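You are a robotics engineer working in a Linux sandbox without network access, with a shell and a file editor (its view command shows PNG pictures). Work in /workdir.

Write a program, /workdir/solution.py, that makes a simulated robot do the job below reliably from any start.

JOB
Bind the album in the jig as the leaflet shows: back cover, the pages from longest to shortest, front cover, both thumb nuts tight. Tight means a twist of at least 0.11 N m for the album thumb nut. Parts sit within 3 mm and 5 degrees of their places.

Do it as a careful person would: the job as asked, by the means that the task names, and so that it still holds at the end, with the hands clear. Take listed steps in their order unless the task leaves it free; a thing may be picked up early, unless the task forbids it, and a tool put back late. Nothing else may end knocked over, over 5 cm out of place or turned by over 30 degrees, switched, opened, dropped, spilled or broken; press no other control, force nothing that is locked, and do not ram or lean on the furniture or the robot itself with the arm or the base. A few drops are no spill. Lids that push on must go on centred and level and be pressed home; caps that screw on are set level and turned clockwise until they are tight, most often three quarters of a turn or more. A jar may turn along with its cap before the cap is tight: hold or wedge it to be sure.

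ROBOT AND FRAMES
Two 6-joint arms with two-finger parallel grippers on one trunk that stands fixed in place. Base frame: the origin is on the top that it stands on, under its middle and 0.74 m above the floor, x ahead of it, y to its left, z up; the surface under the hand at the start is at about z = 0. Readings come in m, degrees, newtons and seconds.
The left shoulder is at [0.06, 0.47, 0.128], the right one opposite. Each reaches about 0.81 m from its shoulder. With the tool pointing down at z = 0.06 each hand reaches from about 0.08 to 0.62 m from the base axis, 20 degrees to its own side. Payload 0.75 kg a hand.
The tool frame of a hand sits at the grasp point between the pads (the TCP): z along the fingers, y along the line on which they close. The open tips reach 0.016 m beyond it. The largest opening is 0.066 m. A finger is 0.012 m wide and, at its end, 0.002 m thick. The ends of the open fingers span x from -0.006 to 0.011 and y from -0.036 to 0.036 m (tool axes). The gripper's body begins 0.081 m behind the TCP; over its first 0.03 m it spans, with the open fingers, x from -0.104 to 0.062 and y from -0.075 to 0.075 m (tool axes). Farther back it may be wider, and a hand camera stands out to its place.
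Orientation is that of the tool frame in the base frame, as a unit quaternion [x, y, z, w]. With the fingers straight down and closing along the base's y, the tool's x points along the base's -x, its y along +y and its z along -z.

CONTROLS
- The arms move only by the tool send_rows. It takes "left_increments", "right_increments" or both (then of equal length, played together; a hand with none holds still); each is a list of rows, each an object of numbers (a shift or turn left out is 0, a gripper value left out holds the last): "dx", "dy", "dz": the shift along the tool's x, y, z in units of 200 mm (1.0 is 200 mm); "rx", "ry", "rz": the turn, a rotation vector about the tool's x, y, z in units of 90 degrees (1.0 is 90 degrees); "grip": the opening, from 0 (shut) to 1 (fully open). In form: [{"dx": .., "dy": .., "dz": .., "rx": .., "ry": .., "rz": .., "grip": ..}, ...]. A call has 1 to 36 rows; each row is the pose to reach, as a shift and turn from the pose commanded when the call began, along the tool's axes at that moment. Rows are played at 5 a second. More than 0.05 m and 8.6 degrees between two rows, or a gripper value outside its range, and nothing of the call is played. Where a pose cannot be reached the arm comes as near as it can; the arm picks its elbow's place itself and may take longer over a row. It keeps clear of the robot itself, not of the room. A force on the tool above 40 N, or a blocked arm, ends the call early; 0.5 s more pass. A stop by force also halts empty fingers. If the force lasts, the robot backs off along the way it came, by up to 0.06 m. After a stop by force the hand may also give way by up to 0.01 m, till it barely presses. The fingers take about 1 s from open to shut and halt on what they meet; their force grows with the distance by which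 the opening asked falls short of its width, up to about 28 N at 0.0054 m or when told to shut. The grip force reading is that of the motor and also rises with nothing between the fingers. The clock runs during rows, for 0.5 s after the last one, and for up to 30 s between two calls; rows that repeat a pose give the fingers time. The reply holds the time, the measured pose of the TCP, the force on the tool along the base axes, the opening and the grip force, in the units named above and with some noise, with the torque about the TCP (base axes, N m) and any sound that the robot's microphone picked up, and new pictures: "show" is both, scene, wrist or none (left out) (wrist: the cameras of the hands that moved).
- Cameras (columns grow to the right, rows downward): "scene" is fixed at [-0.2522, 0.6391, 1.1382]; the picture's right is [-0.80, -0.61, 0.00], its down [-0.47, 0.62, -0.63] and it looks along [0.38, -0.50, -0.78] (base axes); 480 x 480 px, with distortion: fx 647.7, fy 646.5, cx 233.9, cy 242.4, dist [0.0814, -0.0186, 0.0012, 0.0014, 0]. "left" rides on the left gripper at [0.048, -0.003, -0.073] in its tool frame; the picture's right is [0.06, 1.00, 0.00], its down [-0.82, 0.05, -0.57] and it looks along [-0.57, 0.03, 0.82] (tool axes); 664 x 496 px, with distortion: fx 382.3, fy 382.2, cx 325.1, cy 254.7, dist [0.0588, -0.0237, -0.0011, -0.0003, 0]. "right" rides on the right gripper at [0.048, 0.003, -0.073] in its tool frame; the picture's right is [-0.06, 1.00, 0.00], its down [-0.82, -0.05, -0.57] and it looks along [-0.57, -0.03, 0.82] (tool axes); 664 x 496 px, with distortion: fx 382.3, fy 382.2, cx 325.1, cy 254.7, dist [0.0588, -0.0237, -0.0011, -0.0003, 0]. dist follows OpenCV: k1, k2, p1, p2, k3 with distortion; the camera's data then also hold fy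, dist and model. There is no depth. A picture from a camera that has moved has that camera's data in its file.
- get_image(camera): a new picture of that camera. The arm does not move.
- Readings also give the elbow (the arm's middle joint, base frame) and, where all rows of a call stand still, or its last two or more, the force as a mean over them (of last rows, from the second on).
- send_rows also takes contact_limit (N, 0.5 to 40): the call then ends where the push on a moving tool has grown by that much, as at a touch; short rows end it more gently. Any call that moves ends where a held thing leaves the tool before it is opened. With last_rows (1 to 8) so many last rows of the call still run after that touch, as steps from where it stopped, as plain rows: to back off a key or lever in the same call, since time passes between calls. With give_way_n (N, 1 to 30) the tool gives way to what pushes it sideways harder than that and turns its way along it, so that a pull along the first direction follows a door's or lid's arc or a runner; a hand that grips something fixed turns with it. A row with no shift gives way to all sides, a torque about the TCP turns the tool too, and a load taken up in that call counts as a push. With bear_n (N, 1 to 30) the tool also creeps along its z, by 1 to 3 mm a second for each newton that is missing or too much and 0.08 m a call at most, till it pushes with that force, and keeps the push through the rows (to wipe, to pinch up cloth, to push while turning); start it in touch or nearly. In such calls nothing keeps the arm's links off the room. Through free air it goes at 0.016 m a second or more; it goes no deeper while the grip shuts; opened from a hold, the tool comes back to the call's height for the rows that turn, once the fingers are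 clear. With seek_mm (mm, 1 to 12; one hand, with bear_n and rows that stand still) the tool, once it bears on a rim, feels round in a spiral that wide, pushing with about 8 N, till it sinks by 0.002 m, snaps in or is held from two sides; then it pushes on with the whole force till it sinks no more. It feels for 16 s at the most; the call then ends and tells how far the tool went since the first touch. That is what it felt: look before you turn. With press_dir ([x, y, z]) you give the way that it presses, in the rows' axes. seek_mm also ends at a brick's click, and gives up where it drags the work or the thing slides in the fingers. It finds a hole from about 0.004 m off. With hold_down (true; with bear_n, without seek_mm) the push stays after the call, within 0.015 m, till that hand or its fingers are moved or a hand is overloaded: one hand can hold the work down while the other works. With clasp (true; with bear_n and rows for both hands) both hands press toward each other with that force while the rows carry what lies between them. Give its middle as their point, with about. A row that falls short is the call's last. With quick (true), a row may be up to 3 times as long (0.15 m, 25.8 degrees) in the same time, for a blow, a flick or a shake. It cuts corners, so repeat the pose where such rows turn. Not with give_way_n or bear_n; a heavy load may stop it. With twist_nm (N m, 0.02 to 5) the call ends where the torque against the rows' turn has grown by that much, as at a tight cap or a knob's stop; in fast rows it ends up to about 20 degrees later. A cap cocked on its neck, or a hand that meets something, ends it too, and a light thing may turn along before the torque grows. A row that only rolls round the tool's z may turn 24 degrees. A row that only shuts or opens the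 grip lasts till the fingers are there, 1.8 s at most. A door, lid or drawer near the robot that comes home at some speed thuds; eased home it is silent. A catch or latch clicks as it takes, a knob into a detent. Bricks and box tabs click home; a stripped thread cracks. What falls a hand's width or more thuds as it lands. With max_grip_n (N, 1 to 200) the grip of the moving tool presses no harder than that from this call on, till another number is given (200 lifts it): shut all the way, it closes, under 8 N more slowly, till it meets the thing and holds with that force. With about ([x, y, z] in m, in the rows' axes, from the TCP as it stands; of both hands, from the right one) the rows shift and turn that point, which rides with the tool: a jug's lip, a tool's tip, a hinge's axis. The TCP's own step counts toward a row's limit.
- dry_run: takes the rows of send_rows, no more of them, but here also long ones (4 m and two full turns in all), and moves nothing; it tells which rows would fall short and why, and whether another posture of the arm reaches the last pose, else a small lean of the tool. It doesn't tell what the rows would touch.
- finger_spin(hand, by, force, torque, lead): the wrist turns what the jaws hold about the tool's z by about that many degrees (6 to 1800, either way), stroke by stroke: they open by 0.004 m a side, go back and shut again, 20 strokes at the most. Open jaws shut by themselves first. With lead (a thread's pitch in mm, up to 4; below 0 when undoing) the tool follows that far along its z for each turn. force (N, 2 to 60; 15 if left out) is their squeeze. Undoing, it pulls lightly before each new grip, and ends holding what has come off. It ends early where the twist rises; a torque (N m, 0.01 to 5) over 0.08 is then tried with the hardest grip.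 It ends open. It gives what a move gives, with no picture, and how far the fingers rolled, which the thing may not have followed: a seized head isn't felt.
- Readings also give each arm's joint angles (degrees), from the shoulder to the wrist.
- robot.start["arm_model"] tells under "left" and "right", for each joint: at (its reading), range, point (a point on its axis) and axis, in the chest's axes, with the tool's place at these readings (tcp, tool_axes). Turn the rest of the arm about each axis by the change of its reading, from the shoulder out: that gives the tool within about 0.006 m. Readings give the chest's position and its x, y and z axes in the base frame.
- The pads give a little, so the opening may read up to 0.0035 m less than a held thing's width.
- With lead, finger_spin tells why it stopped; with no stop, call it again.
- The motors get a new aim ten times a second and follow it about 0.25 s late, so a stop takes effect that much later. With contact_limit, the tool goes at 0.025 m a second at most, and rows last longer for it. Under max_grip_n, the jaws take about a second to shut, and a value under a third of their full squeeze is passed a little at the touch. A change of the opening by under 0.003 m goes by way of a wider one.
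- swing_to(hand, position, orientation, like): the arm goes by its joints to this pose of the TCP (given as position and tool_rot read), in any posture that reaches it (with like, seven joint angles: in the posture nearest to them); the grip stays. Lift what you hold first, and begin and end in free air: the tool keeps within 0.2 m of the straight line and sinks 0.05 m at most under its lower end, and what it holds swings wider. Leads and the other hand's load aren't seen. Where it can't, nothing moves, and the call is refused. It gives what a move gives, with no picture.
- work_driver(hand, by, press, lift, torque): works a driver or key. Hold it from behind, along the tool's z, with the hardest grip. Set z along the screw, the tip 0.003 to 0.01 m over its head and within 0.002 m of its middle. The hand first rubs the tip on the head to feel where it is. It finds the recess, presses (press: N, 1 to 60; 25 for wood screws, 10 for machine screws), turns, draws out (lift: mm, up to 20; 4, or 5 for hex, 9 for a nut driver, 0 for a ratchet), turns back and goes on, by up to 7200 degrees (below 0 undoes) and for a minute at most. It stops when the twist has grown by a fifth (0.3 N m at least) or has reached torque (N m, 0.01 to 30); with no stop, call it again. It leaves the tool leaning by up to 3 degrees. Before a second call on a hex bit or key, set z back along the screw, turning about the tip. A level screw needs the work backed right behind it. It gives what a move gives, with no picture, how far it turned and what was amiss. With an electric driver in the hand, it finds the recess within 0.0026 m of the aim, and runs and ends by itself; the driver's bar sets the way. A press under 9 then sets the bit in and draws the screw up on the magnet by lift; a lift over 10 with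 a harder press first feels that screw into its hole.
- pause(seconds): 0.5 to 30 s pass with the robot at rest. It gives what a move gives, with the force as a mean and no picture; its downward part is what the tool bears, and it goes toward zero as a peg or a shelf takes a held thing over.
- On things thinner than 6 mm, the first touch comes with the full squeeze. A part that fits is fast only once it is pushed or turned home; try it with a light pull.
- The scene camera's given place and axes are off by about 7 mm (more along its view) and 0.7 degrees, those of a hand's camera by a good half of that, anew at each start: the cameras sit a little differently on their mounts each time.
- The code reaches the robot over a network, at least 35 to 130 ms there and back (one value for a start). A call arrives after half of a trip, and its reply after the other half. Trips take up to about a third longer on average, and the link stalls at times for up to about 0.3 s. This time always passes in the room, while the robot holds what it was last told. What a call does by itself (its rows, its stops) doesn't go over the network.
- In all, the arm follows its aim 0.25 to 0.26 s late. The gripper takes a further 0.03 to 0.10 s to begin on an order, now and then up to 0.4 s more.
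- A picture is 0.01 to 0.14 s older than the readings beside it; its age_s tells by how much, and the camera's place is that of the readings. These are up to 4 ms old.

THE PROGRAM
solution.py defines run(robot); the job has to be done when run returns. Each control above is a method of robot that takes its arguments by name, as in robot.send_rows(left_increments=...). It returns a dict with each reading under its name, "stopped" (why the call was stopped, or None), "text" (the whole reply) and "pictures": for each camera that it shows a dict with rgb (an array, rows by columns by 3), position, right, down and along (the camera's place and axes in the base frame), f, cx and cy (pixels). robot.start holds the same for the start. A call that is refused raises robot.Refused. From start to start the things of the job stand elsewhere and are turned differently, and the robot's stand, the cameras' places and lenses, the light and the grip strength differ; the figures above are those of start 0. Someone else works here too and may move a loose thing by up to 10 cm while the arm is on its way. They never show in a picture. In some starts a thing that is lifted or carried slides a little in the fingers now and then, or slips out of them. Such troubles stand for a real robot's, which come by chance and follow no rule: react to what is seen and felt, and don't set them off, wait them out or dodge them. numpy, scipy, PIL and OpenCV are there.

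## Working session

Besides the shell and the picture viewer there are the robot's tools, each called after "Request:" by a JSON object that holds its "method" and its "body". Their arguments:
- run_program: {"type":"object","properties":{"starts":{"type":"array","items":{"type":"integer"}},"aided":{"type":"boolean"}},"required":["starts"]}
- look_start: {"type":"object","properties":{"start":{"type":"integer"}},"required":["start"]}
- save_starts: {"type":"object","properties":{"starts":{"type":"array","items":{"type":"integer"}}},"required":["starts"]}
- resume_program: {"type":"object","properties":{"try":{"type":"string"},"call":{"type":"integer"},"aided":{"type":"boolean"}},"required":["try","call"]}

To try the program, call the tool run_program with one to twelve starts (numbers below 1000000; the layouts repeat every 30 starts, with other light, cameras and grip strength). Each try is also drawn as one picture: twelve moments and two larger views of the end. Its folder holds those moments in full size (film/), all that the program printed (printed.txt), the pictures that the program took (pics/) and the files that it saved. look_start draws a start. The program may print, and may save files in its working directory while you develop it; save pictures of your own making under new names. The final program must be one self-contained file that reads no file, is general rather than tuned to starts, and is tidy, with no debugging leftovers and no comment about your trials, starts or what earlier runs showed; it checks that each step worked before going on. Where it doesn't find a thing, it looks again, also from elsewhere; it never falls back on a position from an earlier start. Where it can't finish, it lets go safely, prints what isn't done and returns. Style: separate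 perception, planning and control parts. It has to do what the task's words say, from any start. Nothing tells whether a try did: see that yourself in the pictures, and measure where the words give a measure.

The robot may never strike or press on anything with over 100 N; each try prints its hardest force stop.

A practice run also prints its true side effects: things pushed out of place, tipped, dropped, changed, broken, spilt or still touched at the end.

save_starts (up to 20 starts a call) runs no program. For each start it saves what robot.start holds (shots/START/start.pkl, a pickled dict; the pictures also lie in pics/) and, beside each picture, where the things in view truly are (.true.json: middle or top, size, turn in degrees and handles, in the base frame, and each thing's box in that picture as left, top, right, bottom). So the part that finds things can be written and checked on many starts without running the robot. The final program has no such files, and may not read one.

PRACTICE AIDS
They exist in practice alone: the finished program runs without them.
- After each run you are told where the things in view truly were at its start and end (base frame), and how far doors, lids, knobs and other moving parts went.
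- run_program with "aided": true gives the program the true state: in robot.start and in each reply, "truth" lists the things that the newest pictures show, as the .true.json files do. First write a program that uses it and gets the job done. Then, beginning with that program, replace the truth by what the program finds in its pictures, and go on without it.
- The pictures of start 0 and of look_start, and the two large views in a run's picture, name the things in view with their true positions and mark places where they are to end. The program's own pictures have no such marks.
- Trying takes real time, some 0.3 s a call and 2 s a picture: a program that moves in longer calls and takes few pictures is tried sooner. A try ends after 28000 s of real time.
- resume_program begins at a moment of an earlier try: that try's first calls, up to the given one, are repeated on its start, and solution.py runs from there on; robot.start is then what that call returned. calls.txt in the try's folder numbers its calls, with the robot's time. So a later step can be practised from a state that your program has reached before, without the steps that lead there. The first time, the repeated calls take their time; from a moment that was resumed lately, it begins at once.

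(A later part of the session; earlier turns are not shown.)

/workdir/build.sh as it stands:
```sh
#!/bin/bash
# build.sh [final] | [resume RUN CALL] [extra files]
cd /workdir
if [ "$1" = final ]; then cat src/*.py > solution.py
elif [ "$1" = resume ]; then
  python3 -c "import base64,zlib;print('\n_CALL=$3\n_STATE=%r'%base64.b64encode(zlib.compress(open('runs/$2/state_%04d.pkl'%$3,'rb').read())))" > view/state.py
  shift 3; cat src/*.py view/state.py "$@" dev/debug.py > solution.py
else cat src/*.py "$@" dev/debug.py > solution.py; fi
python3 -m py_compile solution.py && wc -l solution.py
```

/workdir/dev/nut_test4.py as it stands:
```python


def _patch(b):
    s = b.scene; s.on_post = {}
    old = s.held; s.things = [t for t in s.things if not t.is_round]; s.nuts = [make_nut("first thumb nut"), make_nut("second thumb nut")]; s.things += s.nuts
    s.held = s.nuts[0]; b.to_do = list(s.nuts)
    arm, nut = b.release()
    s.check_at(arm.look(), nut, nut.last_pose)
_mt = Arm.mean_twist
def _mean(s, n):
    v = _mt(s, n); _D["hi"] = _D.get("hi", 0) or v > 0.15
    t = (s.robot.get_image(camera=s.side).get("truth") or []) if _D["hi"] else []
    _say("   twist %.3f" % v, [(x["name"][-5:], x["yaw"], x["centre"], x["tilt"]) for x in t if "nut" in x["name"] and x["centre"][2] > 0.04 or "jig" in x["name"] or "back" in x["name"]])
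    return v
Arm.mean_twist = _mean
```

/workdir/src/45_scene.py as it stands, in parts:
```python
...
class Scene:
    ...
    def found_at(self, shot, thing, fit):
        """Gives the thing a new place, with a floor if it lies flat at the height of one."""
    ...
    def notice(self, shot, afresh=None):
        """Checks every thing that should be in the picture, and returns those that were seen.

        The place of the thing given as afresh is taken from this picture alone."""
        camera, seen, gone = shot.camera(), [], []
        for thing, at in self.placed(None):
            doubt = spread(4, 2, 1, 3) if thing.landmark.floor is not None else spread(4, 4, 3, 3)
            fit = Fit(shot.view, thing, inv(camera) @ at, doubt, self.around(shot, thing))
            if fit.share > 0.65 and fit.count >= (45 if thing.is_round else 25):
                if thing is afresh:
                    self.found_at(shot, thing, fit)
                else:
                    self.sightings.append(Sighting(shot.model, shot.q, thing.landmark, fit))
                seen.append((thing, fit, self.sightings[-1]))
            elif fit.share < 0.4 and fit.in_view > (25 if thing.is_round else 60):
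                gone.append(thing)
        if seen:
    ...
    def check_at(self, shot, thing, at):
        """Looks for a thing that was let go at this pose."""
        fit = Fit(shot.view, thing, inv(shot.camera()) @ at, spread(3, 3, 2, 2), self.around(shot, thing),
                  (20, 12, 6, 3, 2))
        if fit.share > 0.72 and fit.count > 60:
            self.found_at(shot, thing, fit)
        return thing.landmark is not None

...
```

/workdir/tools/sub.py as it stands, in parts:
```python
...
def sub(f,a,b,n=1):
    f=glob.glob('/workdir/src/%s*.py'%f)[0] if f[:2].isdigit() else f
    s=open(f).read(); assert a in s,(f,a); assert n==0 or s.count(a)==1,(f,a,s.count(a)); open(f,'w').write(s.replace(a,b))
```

View /workdir/runs/022_start19/fit_003.jpg

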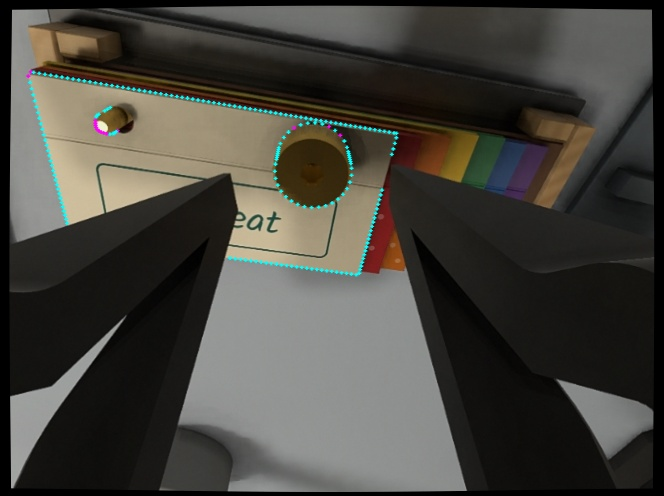

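```bash
cd /workdir && cat tools/sub.py && python3 - <<'E'
import sys; sys.path.insert(0,'tools')
from sub import sub
sub('45','''        if fit.share > 0.72 and fit.count > 60:
            self.found_at(shot, thing, fit)
        return thing.landmark is not None''','''        if fit.share > 0.7 and fit.count > (28 if thing.is_round else 60):
            self.found_at(shot, thing, fit)
        return thing.landmark is not None''')
sub('45','fit.count >= (45 if thing.is_round else 25)','fit.count >= (30 if thing.is_round else 25)')
E
./build.sh resume 018_start19 478 dev/nut_test4.py
```

```text
import glob
def sub(f,a,b,n=1):
    f=glob.glob('/workdir/src/%s*.py'%f)[0] if f[:2].isdigit() else f
    s=open(f).read(); assert a in s,(f,a); assert n==0 or s.count(a)==1,(f,a,s.count(a)); open(f,'w').write(s.replace(a,b))
1635 solution.py
```

Request:
{"method": "resume_program", "body": {"try": "018_start19", "call": 478, "aided": true}}

```text
start 19: the program ran to its end; ended at 1277 s after 483 calls; force stops 0; side effects: none; picture: runs/023_start19/film.png
truly, at the start (base frame, m): binding jig middle [0.285, -0.08, 0.013], turned -90.0 degrees; album back cover middle [0.31, 0.097, 0.034], turned -6.0 degrees; album page middle [0.324, -0.398, 0.018], turned -4.0 degrees; album page middle [0.334, -0.246, 0.018], turned -4.0 degrees; album page middle [0.335, 0.323, 0.018], turned -6.0 degrees; album page middle [0.319, -0.473, 0.018], turned -4.0 degrees; album page middle [0.329, -0.322, 0.018], turned -4.0 degrees; album page middle [0.318, 0.172, 0.018], turned -6.0 degrees; album front cover middle [0.326, 0.248, 0.018], turned -6.0 degrees; album thumb nut middle [0.193, 0.148, 0.013], turned -96.0 degrees; album thumb nut middle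 [0.21, -0.276, 0.013], turned -94.0 degrees; second album board middle [0.302, -0.358, 0.008], turned -94.0 degrees; album leaflet middle [0.567, -0.065, 0.133], turned -87.0 degrees; first album board middle [0.297, 0.213, 0.008], turned -96.0 degrees
truly, at the end (base frame, m): binding jig middle [0.285, -0.08, 0.013], turned -90.0 degrees; album back cover middle [0.286, -0.079, 0.04], turned -90.0 degrees; album page middle [0.285, -0.076, 0.028], turned -90.0 degrees; album page middle [0.285, -0.071, 0.031], turned -90.0 degrees; album page middle [0.286, -0.066, 0.034], turned -90.0 degrees; album page middle [0.287, -0.06, 0.037], turned -90.0 degrees; album page middle [0.286, -0.055, 0.04], turned -90.0 degrees; album page middle [0.285, -0.05, 0.043], turned -91.0 degrees; album front cover middle [0.285, -0.046, 0.046], turned -90.0 degrees; album thumb nut middle [0.305, -0.015, 0.055], turned -134.0 degrees; album thumb nut middle [0.305, -0.075, 0.055], turned -136.0 degrees; second album board middle [0.301, -0.357, 0.008], turned -94.0 degrees; first album board middle [0.297, 0.213, 0.008], turned -96.0 degrees
the second thumb nut is not seen in the fingers
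the second thumb nut has missed its post; lifting it again
the second thumb nut is not seen on its post
```

```bash
cd /workdir && grep -v "fit \|noticed\|posts \|check_at" runs/023_start19/log.txt | cut -c1-230 | awk '/twist/ && !/roll/ {print; next} /roll 10/ {print substr($0,1,150); next} {print}' | sed -n 1,175p
```

```text
[675.0 c479 p0]   opening r 33 -> 0.0334 0.1
[676.8 c480 p0]   move r to [ 307.25  -76.37  115.   -121.98    0.22] err [-1.1  -1.13 -9.07  0.03  0.92 -0.14] F [0.7, 0.6, -3.8]
[678.1 c481 p0]   opening r 66 -> 0.0658 0.1
[679.2 c483 p1] STEP first thumb nut
[685.1 c484 p1]   move r to [307.63 -75.32 100.2   12.91   0.  ] err [-0.25 -1.32 -0.14 -0.29 -0.27  0.17] F [0.0, 1.3, 1.4]
[687.9 c487 p2]   opening r 37 -> 0.0377 0.0
[689.0 c489 p3]   on post [307.63 -75.33  53.81   0.23   1.92] to go 2199 in hand [ 0.75 -1.12 45.28] off post [-0.15  0.11 -3.36]
[690.0 c490 p3]   move r to [307.63 -75.33  93.62  12.9    0.  ] err [ 0.38  0.1   2.18 -0.21 -0.02 -0.08] F [0.2, 0.5, 1.7]
[691.0 c491 p3]   move r to [307.63 -75.33  89.6   12.9    0.  ] err [ 0.48  0.21 -0.3  -0.1   0.1  -0.09] F [1.0, 1.2, 2.7]
[691.9 c492 p3]   move r to [307.63 -75.33  83.25  12.9    0.  ] err [-0.02 -0.37  0.24 -0.21  0.09 -0.09] F [0.7, 1.1, 2.0]
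[692.9 c493 p3]   move r to [307.63 -75.33  77.2   12.9    0.  ] err [-0.12 -0.06 -0.42 -0.2  -0.03 -0.09] F [0.1, 0.0, 3.0]
[692.9 c493 p3]   lowered, left -0.4
[693.8 c494 p3]   settle [2.06 1.35 0.91] F [-0.3, 0.6, 2.0]
[694.9 c496 p4]   on post [307.43 -75.26  53.58  -0.06   1.71] to go 2118 in hand [-2.68  0.65 17.19] off post [-0.35  0.18 -3.59]
[696.2 c497 p4]   opening r 0 -> 0.0202 32.8
[699.4 c498 p4]   roll 270 q6 133.3 twist 0.090 [306.95 -73.36  69.51 103.66   0.58] F [-3.4, -3.8, 0.6] gap 0.0202
[701.1 c499 p4]   opening r 37 -> 0.0373 0.0
[704.2 c500 p4]   roll -270 q6 -136.0 twist 0.110 [309.7  -75.56  67.88  12.55   0.7 ] F [1.1, 1.4, 0.9] gap 0.0373
[705.2 c501 p4]   settle [ 2.27 -0.3  -2.42] F [-0.2, 1.3, 1.0]
[706.2 c503 p5]   on post [307.5  -75.43  52.83   0.     1.27] to go 1848 in hand [-2.2  -0.83 14.92] off post [-0.28  0.01 -4.34]
[707.9 c504 p5]   opening r 0 -> 0.0202 32.8
[711.0 c505 p5]   roll 270 q6 133.2 twist 0.180 [306.87 -73.75  67.58 103.57   0.79] F [-2.7, -1.0, 0.0] gap 0.0202
[712.1 c506 p5]   opening r 37 -> 0.0371 0.1
[715.3 c507 p5]   roll -270 q6 -136.2 twist 0.130 [308.69 -75.26  67.08  12.78   0.62] F [0.8, 1.5, -0.7] gap 0.0371
[716.4 c508 p5]   move r to [307.5  -75.43  92.2   12.91   0.  ] err [ 0.29 -0.56 -3.02 -0.68  0.15  0.26] F [0.1, 0.9, -3.2]
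[718.0 c509 p5]   move r to [307.5  -75.43  83.19  12.91   0.  ] err [-0.48 -1.07 -1.01 -0.08 -0.13  0.26] F [-2.5, -1.8, 1.0]
[719.1 c510 p5]   move r to [307.5  -75.43  77.2   12.91   0.  ] err [-0.08 -1.06  0.57 -0.3  -0.27  0.26] F [-1.7, -2.2, 1.2]
[719.1 c510 p5]   lowered, left 0.6
[720.0 c511 p5]   settle [3.9  0.45 1.  ] F [0.7, 1.3, 2.0]
[721.1 c513 p6]   on post [307.53 -75.46  52.1    0.04   1.25] to go 1586 in hand [-4.07 -0.59 18.85] off post [-0.25 -0.02 -5.07]
[722.4 c514 p6]   opening r 0 -> 0.0202 33.3
[725.5 c515 p6]   roll 270 q6 133.3 twist 0.101 [306.35 -71.96  69.71 103.66   0.44] F [-3.0, -1.4, 0.4] gap 0.0202
[726.7 c516 p6]   opening r 37 -> 0.0372 0.1
[729.8 c517 p6]   roll -270 q6 -135.8 twist 0.101 [309.69 -75.46  68.99  12.44   0.8 ] F [-1.6, -1.2, 1.7] gap 0.0372
[730.8 c518 p6]   settle [ 2.66  0.59 -1.6 ] F [0.9, 2.8, 1.9]
[731.8 c520 p7]   on post [307.53 -75.36  51.21   0.19   0.89] to go 1264 in hand [-2.81 -0.26 17.25] off post [-0.25  0.08 -5.96]
[733.4 c521 p7]   opening r 0 -> 0.0207 33.5
[736.5 c522 p7]   roll 270 q6 133.4 twist 0.121 [306.76 -73.36  68.1  103.41   0.54] F [-2.9, -3.3, 0.1] gap 0.0207
[738.0 c523 p7]   opening r 37 -> 0.0375 0.0
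[741.2 c524 p7]   roll -270 q6 -136.1 twist 0.087 [308.9  -75.86  68.27  12.67   0.74] F [-1.4, -0.4, 1.3] gap 0.0375
[742.1 c525 p7]   settle [ 1.66 -0.   -2.02] F [-1.4, -0.5, 0.8]
[743.2 c527 p8]   on post [307.43 -75.2   50.68   0.18   1.53] to go 1072 in hand [-1.93 -0.71 17.48] off post [-0.34  0.23 -6.49]
[744.7 c528 p8]   opening r 0 -> 0.0206 33.2
[747.9 c529 p8]   roll 270 q6 133.2 twist 0.152 [306.66 -73.85  67.69 103.66   0.78] F [0.3, 2.3, 0.2] gap 0.0206
[749.0 c530 p8]   opening r 37 -> 0.0377 0.0
[752.2 c531 p8]   roll -270 q6 -136.1 twist 0.119 [308.89 -75.26  67.58  12.67   0.62] F [-2.4, -2.7, -0.1] gap 0.0377
[753.3 c532 p8]   move r to [307.43 -75.2   92.2   12.93   0.  ] err [ 1.47  0.41 -2.63 -1.1  -0.23  0.17] F [0.0, 0.0, -3.9]
[754.5 c533 p8]   move r to [307.43 -75.2   83.38  12.93   0.  ] err [-1.21 -1.01 -2.1   0.26 -0.1   0.28] F [3.6, 7.9, -1.2]
[755.8 c534 p8]   move r to [307.43 -75.2   77.2   12.93   0.  ] err [-0.3  -2.5  -1.12  0.15 -0.11  0.28] F [-2.8, -2.5, 1.0]
[755.8 c534 p8]   lowered, left -1.1
[756.8 c535 p8]   move r to [307.43 -75.2   74.58  12.93   0.  ] err [1.39 1.19 2.23 0.35 0.14 0.16] F [-3.7, -7.0, -0.5]
[757.7 c536 p8]   move r to [307.43 -75.2   75.3   12.93   0.  ] err [-1.12  0.21 -1.12  0.04 -0.12 -0.06] F [4.0, 6.8, -0.8]
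[758.8 c537 p8]   settle [ 1.26 -0.36 -1.73] F [-3.3, -4.9, 0.1]
[759.9 c539 p9]   on post [307.43 -75.36  49.77   0.28   0.96] to go 746 in hand [-1.4  -0.61 18.69] off post [-0.35  0.08 -7.4 ]
[761.5 c540 p9]   opening r 0 -> 0.0207 32.9
[764.6 c541 p9]   roll 270 q6 133.3 twist 0.133 [306.96 -73.15  68.2  103.66   0.7 ] F [0.4, 2.5, 3.0] gap 0.0207
[765.7 c542 p9]   opening r 37 -> 0.0375 0.1
[768.9 c543 p9]   roll -270 q6 -136.0 twist 0.092 [308.49 -76.25  67.96  12.67   0.95] F [-4.8, -6.7, -0.3] gap 0.0375
[769.8 c544 p9]   settle [ 1.17 -0.89 -2.14] F [-4.2, -6.7, -0.7]
[770.9 c546 p10]   on post [307.5  -75.37  49.06   0.2    1.66] to go 491 in hand [-1.17 -1.36 19.07] off post [-0.28  0.07 -8.11]
[772.4 c547 p10]   opening r 0 -> 0.0205 33.4
[775.5 c548 p10]   roll 270 q6 133.4 twist 0.111 [307.17 -74.16  67.29 103.25   0.64] F [-2.7, -2.3, 0.1] gap 0.0205
[776.8 c549 p10]   opening r 37 -> 0.0374 0.1
[780.0 c550 p10]   roll -270 q6 -136.2 twist 0.082 [309.2  -76.06  66.67  12.67   0.64] F [-1.9, -3.1, -0.2] gap 0.0374
[781.1 c551 p10]   move r to [307.5  -75.37  92.2   12.92   0.  ] err [-0.6  -0.03 -3.42 -0.55  0.05  0.04] F [1.1, 2.0, -3.1]
[782.8 c552 p10]   move r to [307.5  -75.37  82.99  12.92   0.  ] err [ 0.71  0.16  1.21 -0.11  0.21  0.26] F [-0.3, 1.3, 3.3]
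[783.9 c553 p10]   move r to [307.5  -75.37  77.2   12.92   0.  ] err [ 0.41 -0.82  0.08 -0.34  0.19  0.14] F [1.1, 1.2, 1.6]
[783.9 c553 p10]   lowered, left 0.1
[784.8 c554 p10]   settle [3.19 0.49 1.3 ] F [1.1, 1.1, 3.3]
[785.9 c556 p11]   on post [307.52 -75.3   48.24   0.14   0.84] to go 194 in hand [-3.4  -0.57 22.91] off post [-0.26  0.14 -8.93]
[787.4 c557 p11]   opening r 0 -> 0.02 32.8
[788.3 c558 p11]   roll 10 q6 -126.8 twist 0.088 [309.98 -75.08  68.7    3.46   1.01] F [-0.8, -1.3, 0.5] gap 0.02
[790.4 c560 p11]    twist 0.118 []
[791.4 c561 p11]   roll 10 q6 -116.7 twist 0.142 [310.   -75.38  68.69  -6.62   1.03] F [1.4, 1.4, 3.7] gap 0.02
[793.5 c563 p11]    twist 0.128 []
[794.4 c564 p11]   roll 10 q6 -106.7 twist 0.122 [309.94 -75.79  68.68 -16.64   1.1 ] F [0.5, 1.0, 2.7] gap 0.02
[796.5 c566 p11]    twist 0.132 []
[797.4 c567 p11]   roll 10 q6 -96.9 twist 0.111 [309.79 -76.11  68.67 -26.52   1.1 ] F [0.7, -0.6, 3.2] gap 0.02
[799.5 c569 p11]    twist 0.138 []
[800.5 c570 p11]   roll 10 q6 -86.8 twist 0.139 [309.35 -76.54  68.67 -36.61   1.16] F [-3.0, -3.8, 1.5] gap 0.02
[802.5 c572 p11]    twist 0.143 []
[803.5 c573 p11]   roll 10 q6 -76.7 twist 0.159 [309.12 -76.78  68.66 -46.62   1.26] F [-3.3, -6.9, 1.0] gap 0.02
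[805.5 c575 p11]    twist 0.135 []
[806.5 c576 p11]   roll 10 q6 -66.5 twist 0.119 [309.11 -76.63  68.66 -56.88   1.33] F [-1.9, -2.9, 4.8] gap 0.02
[808.6 c578 p11]    twist 0.122 []
[809.5 c579 p11]   roll 10 q6 -56.4 twist 0.128 [309.2  -76.2   68.46 -67.05   1.25] F [1.3, 1.4, 6.0] gap 0.02
[811.6 c581 p11]    twist 0.108 []
[812.5 c582 p11]   roll 10 q6 -46.4 twist 0.116 [308.79 -76.38  68.45 -76.91   1.43] F [-3.4, -5.7, 2.0] gap 0.02
[814.6 c584 p11]    twist 0.115 []
[815.6 c585 p11]   roll 10 q6 -37.0 twist 0.156 [308.28 -76.68  68.25 -86.44   1.38] F [1.4, 0.6, 6.1] gap 0.0199
[817.6 c587 p11]    twist 0.139 []
[818.6 c588 p11]   roll 10 q6 -27.1 twist 0.105 [307.88 -76.7   68.14 -96.32   1.34] F [0.3, 0.6, 6.5] gap 0.0199
[820.7 c590 p11]    twist 0.132 []
[821.6 c591 p11]   roll 10 q6 -16.8 twist 0.163 [ 307.57  -76.63   68.35 -106.66    1.37] F [-5.6, -7.7, 0.9] gap 0.0199
[823.7 c593 p11]    twist 0.123 []
[824.6 c594 p11]   roll 10 q6 -7.2 twist 0.154 [ 307.26  -76.48   68.24 -116.3     1.36] F [-2.7, -2.3, 3.3] gap 0.0199
[826.7 c596 p11]    twist 0.144 []
[827.7 c597 p11]   roll 10 q6 3.3 twist 0.101 [ 306.93  -76.15   68.04 -126.78    1.39] F [-0.3, 0.4, 5.9] gap 0.0199
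[829.8 c599 p11]    twist 0.104 []
[830.7 c600 p11]   roll 10 q6 13.3 twist 0.115 [ 306.58  -75.91   67.95 -136.63    1.41] F [-3.3, -5.2, 2.5] gap 0.0199
[832.8 c602 p11]    twist 0.115 []
[833.7 c603 p11]   roll 10 q6 23.4 twist 0.069 [ 306.02  -75.59   68.15 -146.68    1.45] F [-5.3, -4.0, 3.2] gap 0.0199
[835.8 c605 p11]    twist 0.078 []
[836.8 c606 p11]   roll 10 q6 33.0 twist 0.141 [ 305.85  -75.18   68.15 -156.27    1.39] F [-5.3, -5.0, -0.5] gap 0.0199
[838.8 c608 p11]    twist 0.119 []
[839.8 c609 p11]   roll 10 q6 43.5 twist 0.068 [ 305.76  -74.77   67.96 -166.64    1.44] F [-3.3, -2.2, 2.3] gap 0.0199
[841.9 c611 p11]    twist 0.084 []
[842.8 c612 p11]   roll 10 q6 53.1 twist 0.091 [ 305.66  -74.56   67.96 -176.31    1.27] F [-2.9, -2.2, 0.7] gap 0.0199
[844.9 c614 p11]    twist 0.104 []
[845.8 c615 p11]   roll 10 q6 63.0 twist 0.112 [305.54 -74.35  67.87 173.94   1.23] F [-1.9, -1.9, 2.6] gap 0.0199
[847.9 c617 p11]    twist 0.109 []
[848.9 c618 p11]   roll 10 q6 72.9 twist 0.111 [305.61 -74.24  67.77 163.94   1.19] F [-3.6, -3.1, 1.0] gap 0.0199
[850.9 c620 p11]    twist 0.124 []
[851.9 c621 p11]   roll 10 q6 82.9 twist 0.131 [305.67 -74.22  67.77 153.93   1.14] F [-3.6, -4.3, 1.2] gap 0.0199
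[854.0 c623 p11]    twist 0.112 []
[854.9 c624 p11]   roll 10 q6 93.2 twist 0.132 [305.81 -74.1   67.77 143.5    1.07] F [-2.3, -1.5, 1.4] gap 0.0199
[857.0 c626 p11]    twist 0.109 []
[858.0 c627 p11]   roll 10 q6 103.1 twist 0.123 [306.03 -73.46  67.88 133.74   0.94] F [-2.8, -1.9, 0.7] gap 0.0199
[860.0 c629 p11]    twist 0.132 []
[861.0 c630 p11]   roll 10 q6 112.8 twist 0.123 [306.35 -73.1   67.89 124.04   0.75] F [-0.6, 2.2, 2.1] gap 0.0199
[863.1 c632 p11]    twist 0.119 []
[864.0 c633 p11]   roll 10 q6 123.4 twist 0.111 [306.65 -72.94  68.29 113.46   0.72] F [-3.6, -2.6, -0.5] gap 0.0199
[866.1 c635 p11]    twist 0.121 []
[867.0 c636 p11]   roll 10 q6 133.4 twist 0.172 [306.86 -72.75  68.3  103.57   0.7 ] F [-1.9, 0.8, 0.2] gap 0.0199
[869.1 c638 p11]    twist 0.122 []
[870.3 c639 p11]   opening r 37 -> 0.0372 0.1
[873.4 c640 p11]   roll -270 q6 -136.1 twist 0.098 [309.49 -75.06  67.38  12.67   0.71] F [1.2, 1.4, 2.0] gap 0.0372
[874.6 c641 p11]   move r to [307.52 -75.3   92.2   12.92   0.  ] err [-0.61 -2.29 -5.14 -0.86 -0.32  0.38] F [0.4, 0.7, -3.6]
[875.9 c642 p11]   move r to [307.52 -75.3   82.13  12.92   0.  ] err [-0.51  0.89  2.56 -0.08 -0.13  0.27] F [-1.2, 0.2, 2.6]
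[876.9 c643 p11]   move r to [307.52 -75.3   80.94  12.92   0.  ] err [-0.4   0.7   0.14 -0.08 -0.13  0.27] F [-0.7, 1.8, 3.0]
[877.8 c644 p11]   move r to [307.52 -75.3   77.2   12.92   0.  ] err [ 0.21 -0.5  -0.93 -0.18 -0.26  0.26] F [0.0, 1.6, 1.1]
[877.8 c644 p11]   lowered, left -0.9
[878.8 c645 p11]   settle [ 2.58 -0.08 -0.61] F [-1.6, -3.0, 1.2]
[879.8 c647 p12]   on post [307.67 -75.26  47.64   0.22   0.84] to go -20 in hand [-2.5  -0.83 21.82] off post [-0.11  0.18 -9.53]
[881.3 c648 p12]   opening r 0 -> 0.0204 33.1
[882.2 c649 p12]   roll 10 q6 -127.3 twist 0.251 [310.   -74.99  69.09   3.69   0.57] F [-2.3, -4.8, 0.0] gap 0.0204
[884.3 c652 p13]    twist 0.190 [('g jig', -90.0, [0.285, -0.08, 0.013], 0), ('cover', -90.0, [0.285, -0.08, 0.04], 0), ('b nut', -93.0, [0.304, -0.076, 0.055], 0)]
[885.3 c653 p13]   roll 10 q6 -117.4 twist 0.305 [310.32 -75.1   68.98  -6.17   0.72] F [2.2, 4.0, 5.8] gap 0.0204
[887.4 c656 p14]    twist 0.239 [('g jig', -90.0, [0.285, -0.08, 0.013], 0), ('cover', -90.0, [0.285, -0.08, 0.039], 0), ('b nut', -103.0, [0.304, -0.076, 0.055], 0)]
[888.4 c657 p14]   roll 10 q6 -107.4 twist 0.351 [310.95 -75.71  68.98 -16.17   0.89] F [3.2, 2.7, 5.5] gap 0.0201
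[890.5 c660 p15]    twist 0.265 [('g jig', -90.0, [0.285, -0.08, 0.013], 0), ('cover', -90.0, [0.285, -0.08, 0.039], 0), ('b nut', -108.0, [0.304, -0.076, 0.055], 0)]
[891.5 c661 p15]   roll 10 q6 -97.5 twist 0.472 [310.89 -76.13  68.98 -26.07   1.07] F [-0.8, -2.4, 4.7] gap 0.0201
[893.5 c664 p16]    twist 0.321 [('g jig', -90.0, [0.285, -0.08, 0.013], 0), ('cover', -90.0, [0.285, -0.079, 0.039], 0), ('b nut', -117.0, [0.304, -0.076, 0.055], 0)]
[894.5 c665 p16]   roll 10 q6 -87.0 twist 0.258 [311.27 -77.25  69.26 -36.72   1.05] F [-2.0, -5.7, 0.8] gap 0.0193
[896.8 c668 p17]    twist 0.255 [('g jig', -90.0, [0.285, -0.08, 0.013], 0), ('cover', -90.0, [0.285, -0.079, 0.04], 0), ('b nut', -122.0, [0.304, -0.075, 0.055], 0)]
[897.8 c669 p17]   roll 10 q6 -77.6 twist 0.569 [312.64 -78.49  68.95 -46.1    1.47] F [0.7, -3.7, 4.9] gap 0.0195
[899.9 c672 p18]    twist 0.407 [('g jig', -90.0, [0.285, -0.08, 0.013], 0), ('cover', -90.0, [0.286, -0.079, 0.04], 0), ('b nut', -123.0, [0.305, -0.075, 0.055], 0)]
[900.9 c673 p18]   roll 10 q6 -67.6 twist 0.627 [311.91 -79.23  69.04 -55.95   1.83] F [2.1, -1.4, 8.0] gap 0.0195
[903.0 c676 p19]    twist 0.466 [('g jig', -90.0, [0.285, -0.08, 0.013], 0), ('cover', -90.0, [0.286, -0.079, 0.039], 0), ('b nut', -131.0, [0.305, -0.075, 0.055], 0)]
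[904.0 c677 p19]   roll 10 q6 -57.3 twist 0.354 [311.42 -80.71  69.02 -66.43   1.76] F [-0.9, -3.0, 7.8] gap 0.0184
[906.1 c680 p20]    twist 0.261 [('g jig', -90.0, [0.285, -0.08, 0.013], 0), ('cover', -90.0, [0.286, -0.079, 0.04], 1), ('b nut', -137.0, [0.305, -0.075, 0.055], 1)]
[908.3 c681 p20]   opening r 37 -> 0.037 0.1
[909.3 c683 p21]   on post [307.56 -74.35  47.77  -0.12   1.67] to go 24 in hand [-8.54  0.58 21.37] off post [-0.21  1.09 -9.41]
[911.2 c684 p21]   move r to [311.23 -81.3  115.   -66.94   1.89] err [ 0.47  5.93 -6.82  0.32 -0.35  0.13] F [0.9, 0.6, -3.8]
[916.2 c685 p21]   move r to [ 280. -470.  200.  180.    0.] err [-7.25  5.08 -0.35 -1.34 -1.43 -0.4 ] F [4.2, 1.1, 0.0]
[920.1 c686 p21]   move l to [227.52  55.63 170.   112.     0.  ] err [-7.25 -9.76 -0.31 -1.67 -0.27 -0.47] F [-3.4, 8.7, -2.9]
[921.2 c688 p22]   find second thumb nut pic 22 False
[924.9 c689 p22]   move l to [273.47  44.15 140.    62.     0.  ] err [-0.87  0.85 -2.01  0.23  0.26  0.41] F [-3.9, 8.6, -2.5]
[926.0 c691 p23]   find second thumb nut pic 23 False
[931.4 c692 p23]   move l to [202.45  15.45 140.   162.     0.  ] err [ 1.87 -0.45  0.95  0.03 -0.2  -0.09] F [1.9, -2.8, -1.6]
[932.5 c694 p24]   find second thumb nut pic 24 False
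[938.4 c695 p24]   move l to [280. 470. 200. 180.   0.] err [-12.37   0.39  -3.49   2.14   0.58   0.14] F [-3.1, -1.6, -3.0]
[942.2 c696 p24]   move r to [ 227.52  -55.63  170.   -112.      0.  ] err [ 2.9   2.69 -7.44  1.09  1.1   0.78] F [-2.2, -8.0, -2.1]
[943.2 c698 p25]   find second thumb nut pic 25 False
[946.3 c699 p25]   move r to [ 202.45  -15.45  140.   -162.      0.  ] err [ 2.93  0.85 -2.33  0.24  0.31 -0.64] F [-1.8, -4.3, 0.1]
[947.3 c701 p26]   find second thumb nut pic 26 [195.49 147.56   6.79  -5.88   0.  ]
[947.3 c701 p26] STEP second thumb nut
[953.2 c702 p26]   move r to [ 280. -470.  200.  180.    0.] err [-8.38  4.43 -2.73 -1.42 -0.16  0.06] F [-0.6, 0.6, -3.6]
[957.8 c703 p26]   move l to [305.04 -36.29 115.   117.01   5.  ] err [-8.62 -7.83 -5.51 -1.94 -0.26 -0.71] F [-5.4, 12.2, -1.6]
[958.8 c705 p27] PICK second thumb nut left [195.52 147.73   6.63 -13.56   0.  ] grip [  0.77   0.   -21.35   0.    -5.     0.  ] cost 0.1 lean 0
[961.8 c706 p27]   move l to [195.22 148.44  97.98 112.79   5.  ] err [-4.04 -3.47  2.93 -0.08 -0.7   0.94] F [3.0, -5.5, 0.2]
[964.7 c709 p28]   move l to [195.24 148.93  55.93 112.83   5.  ] err [ 2.09 -1.19 -0.82  0.01  0.16 -0.29] F [-0.1, -0.5, 3.9]
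[967.0 c712 p29]   move l to [195.32 148.97  51.03 112.84   5.  ] err [ 1.36  0.29 -0.63  0.04  0.16 -0.58] F [1.0, -0.8, 2.7]
[967.9 c713 p29]   move l to [195.32 148.97  47.16 112.84   5.  ] err [ 0.6   0.48  1.15  0.06  0.16 -0.55] F [2.3, 0.1, 2.4]
[968.9 c714 p29]   move l to [195.32 148.97  47.16 112.84   5.  ] err [-0.58 -0.61 -1.09  0.23  0.19 -0.44] F [0.7, -0.1, 2.3]
```

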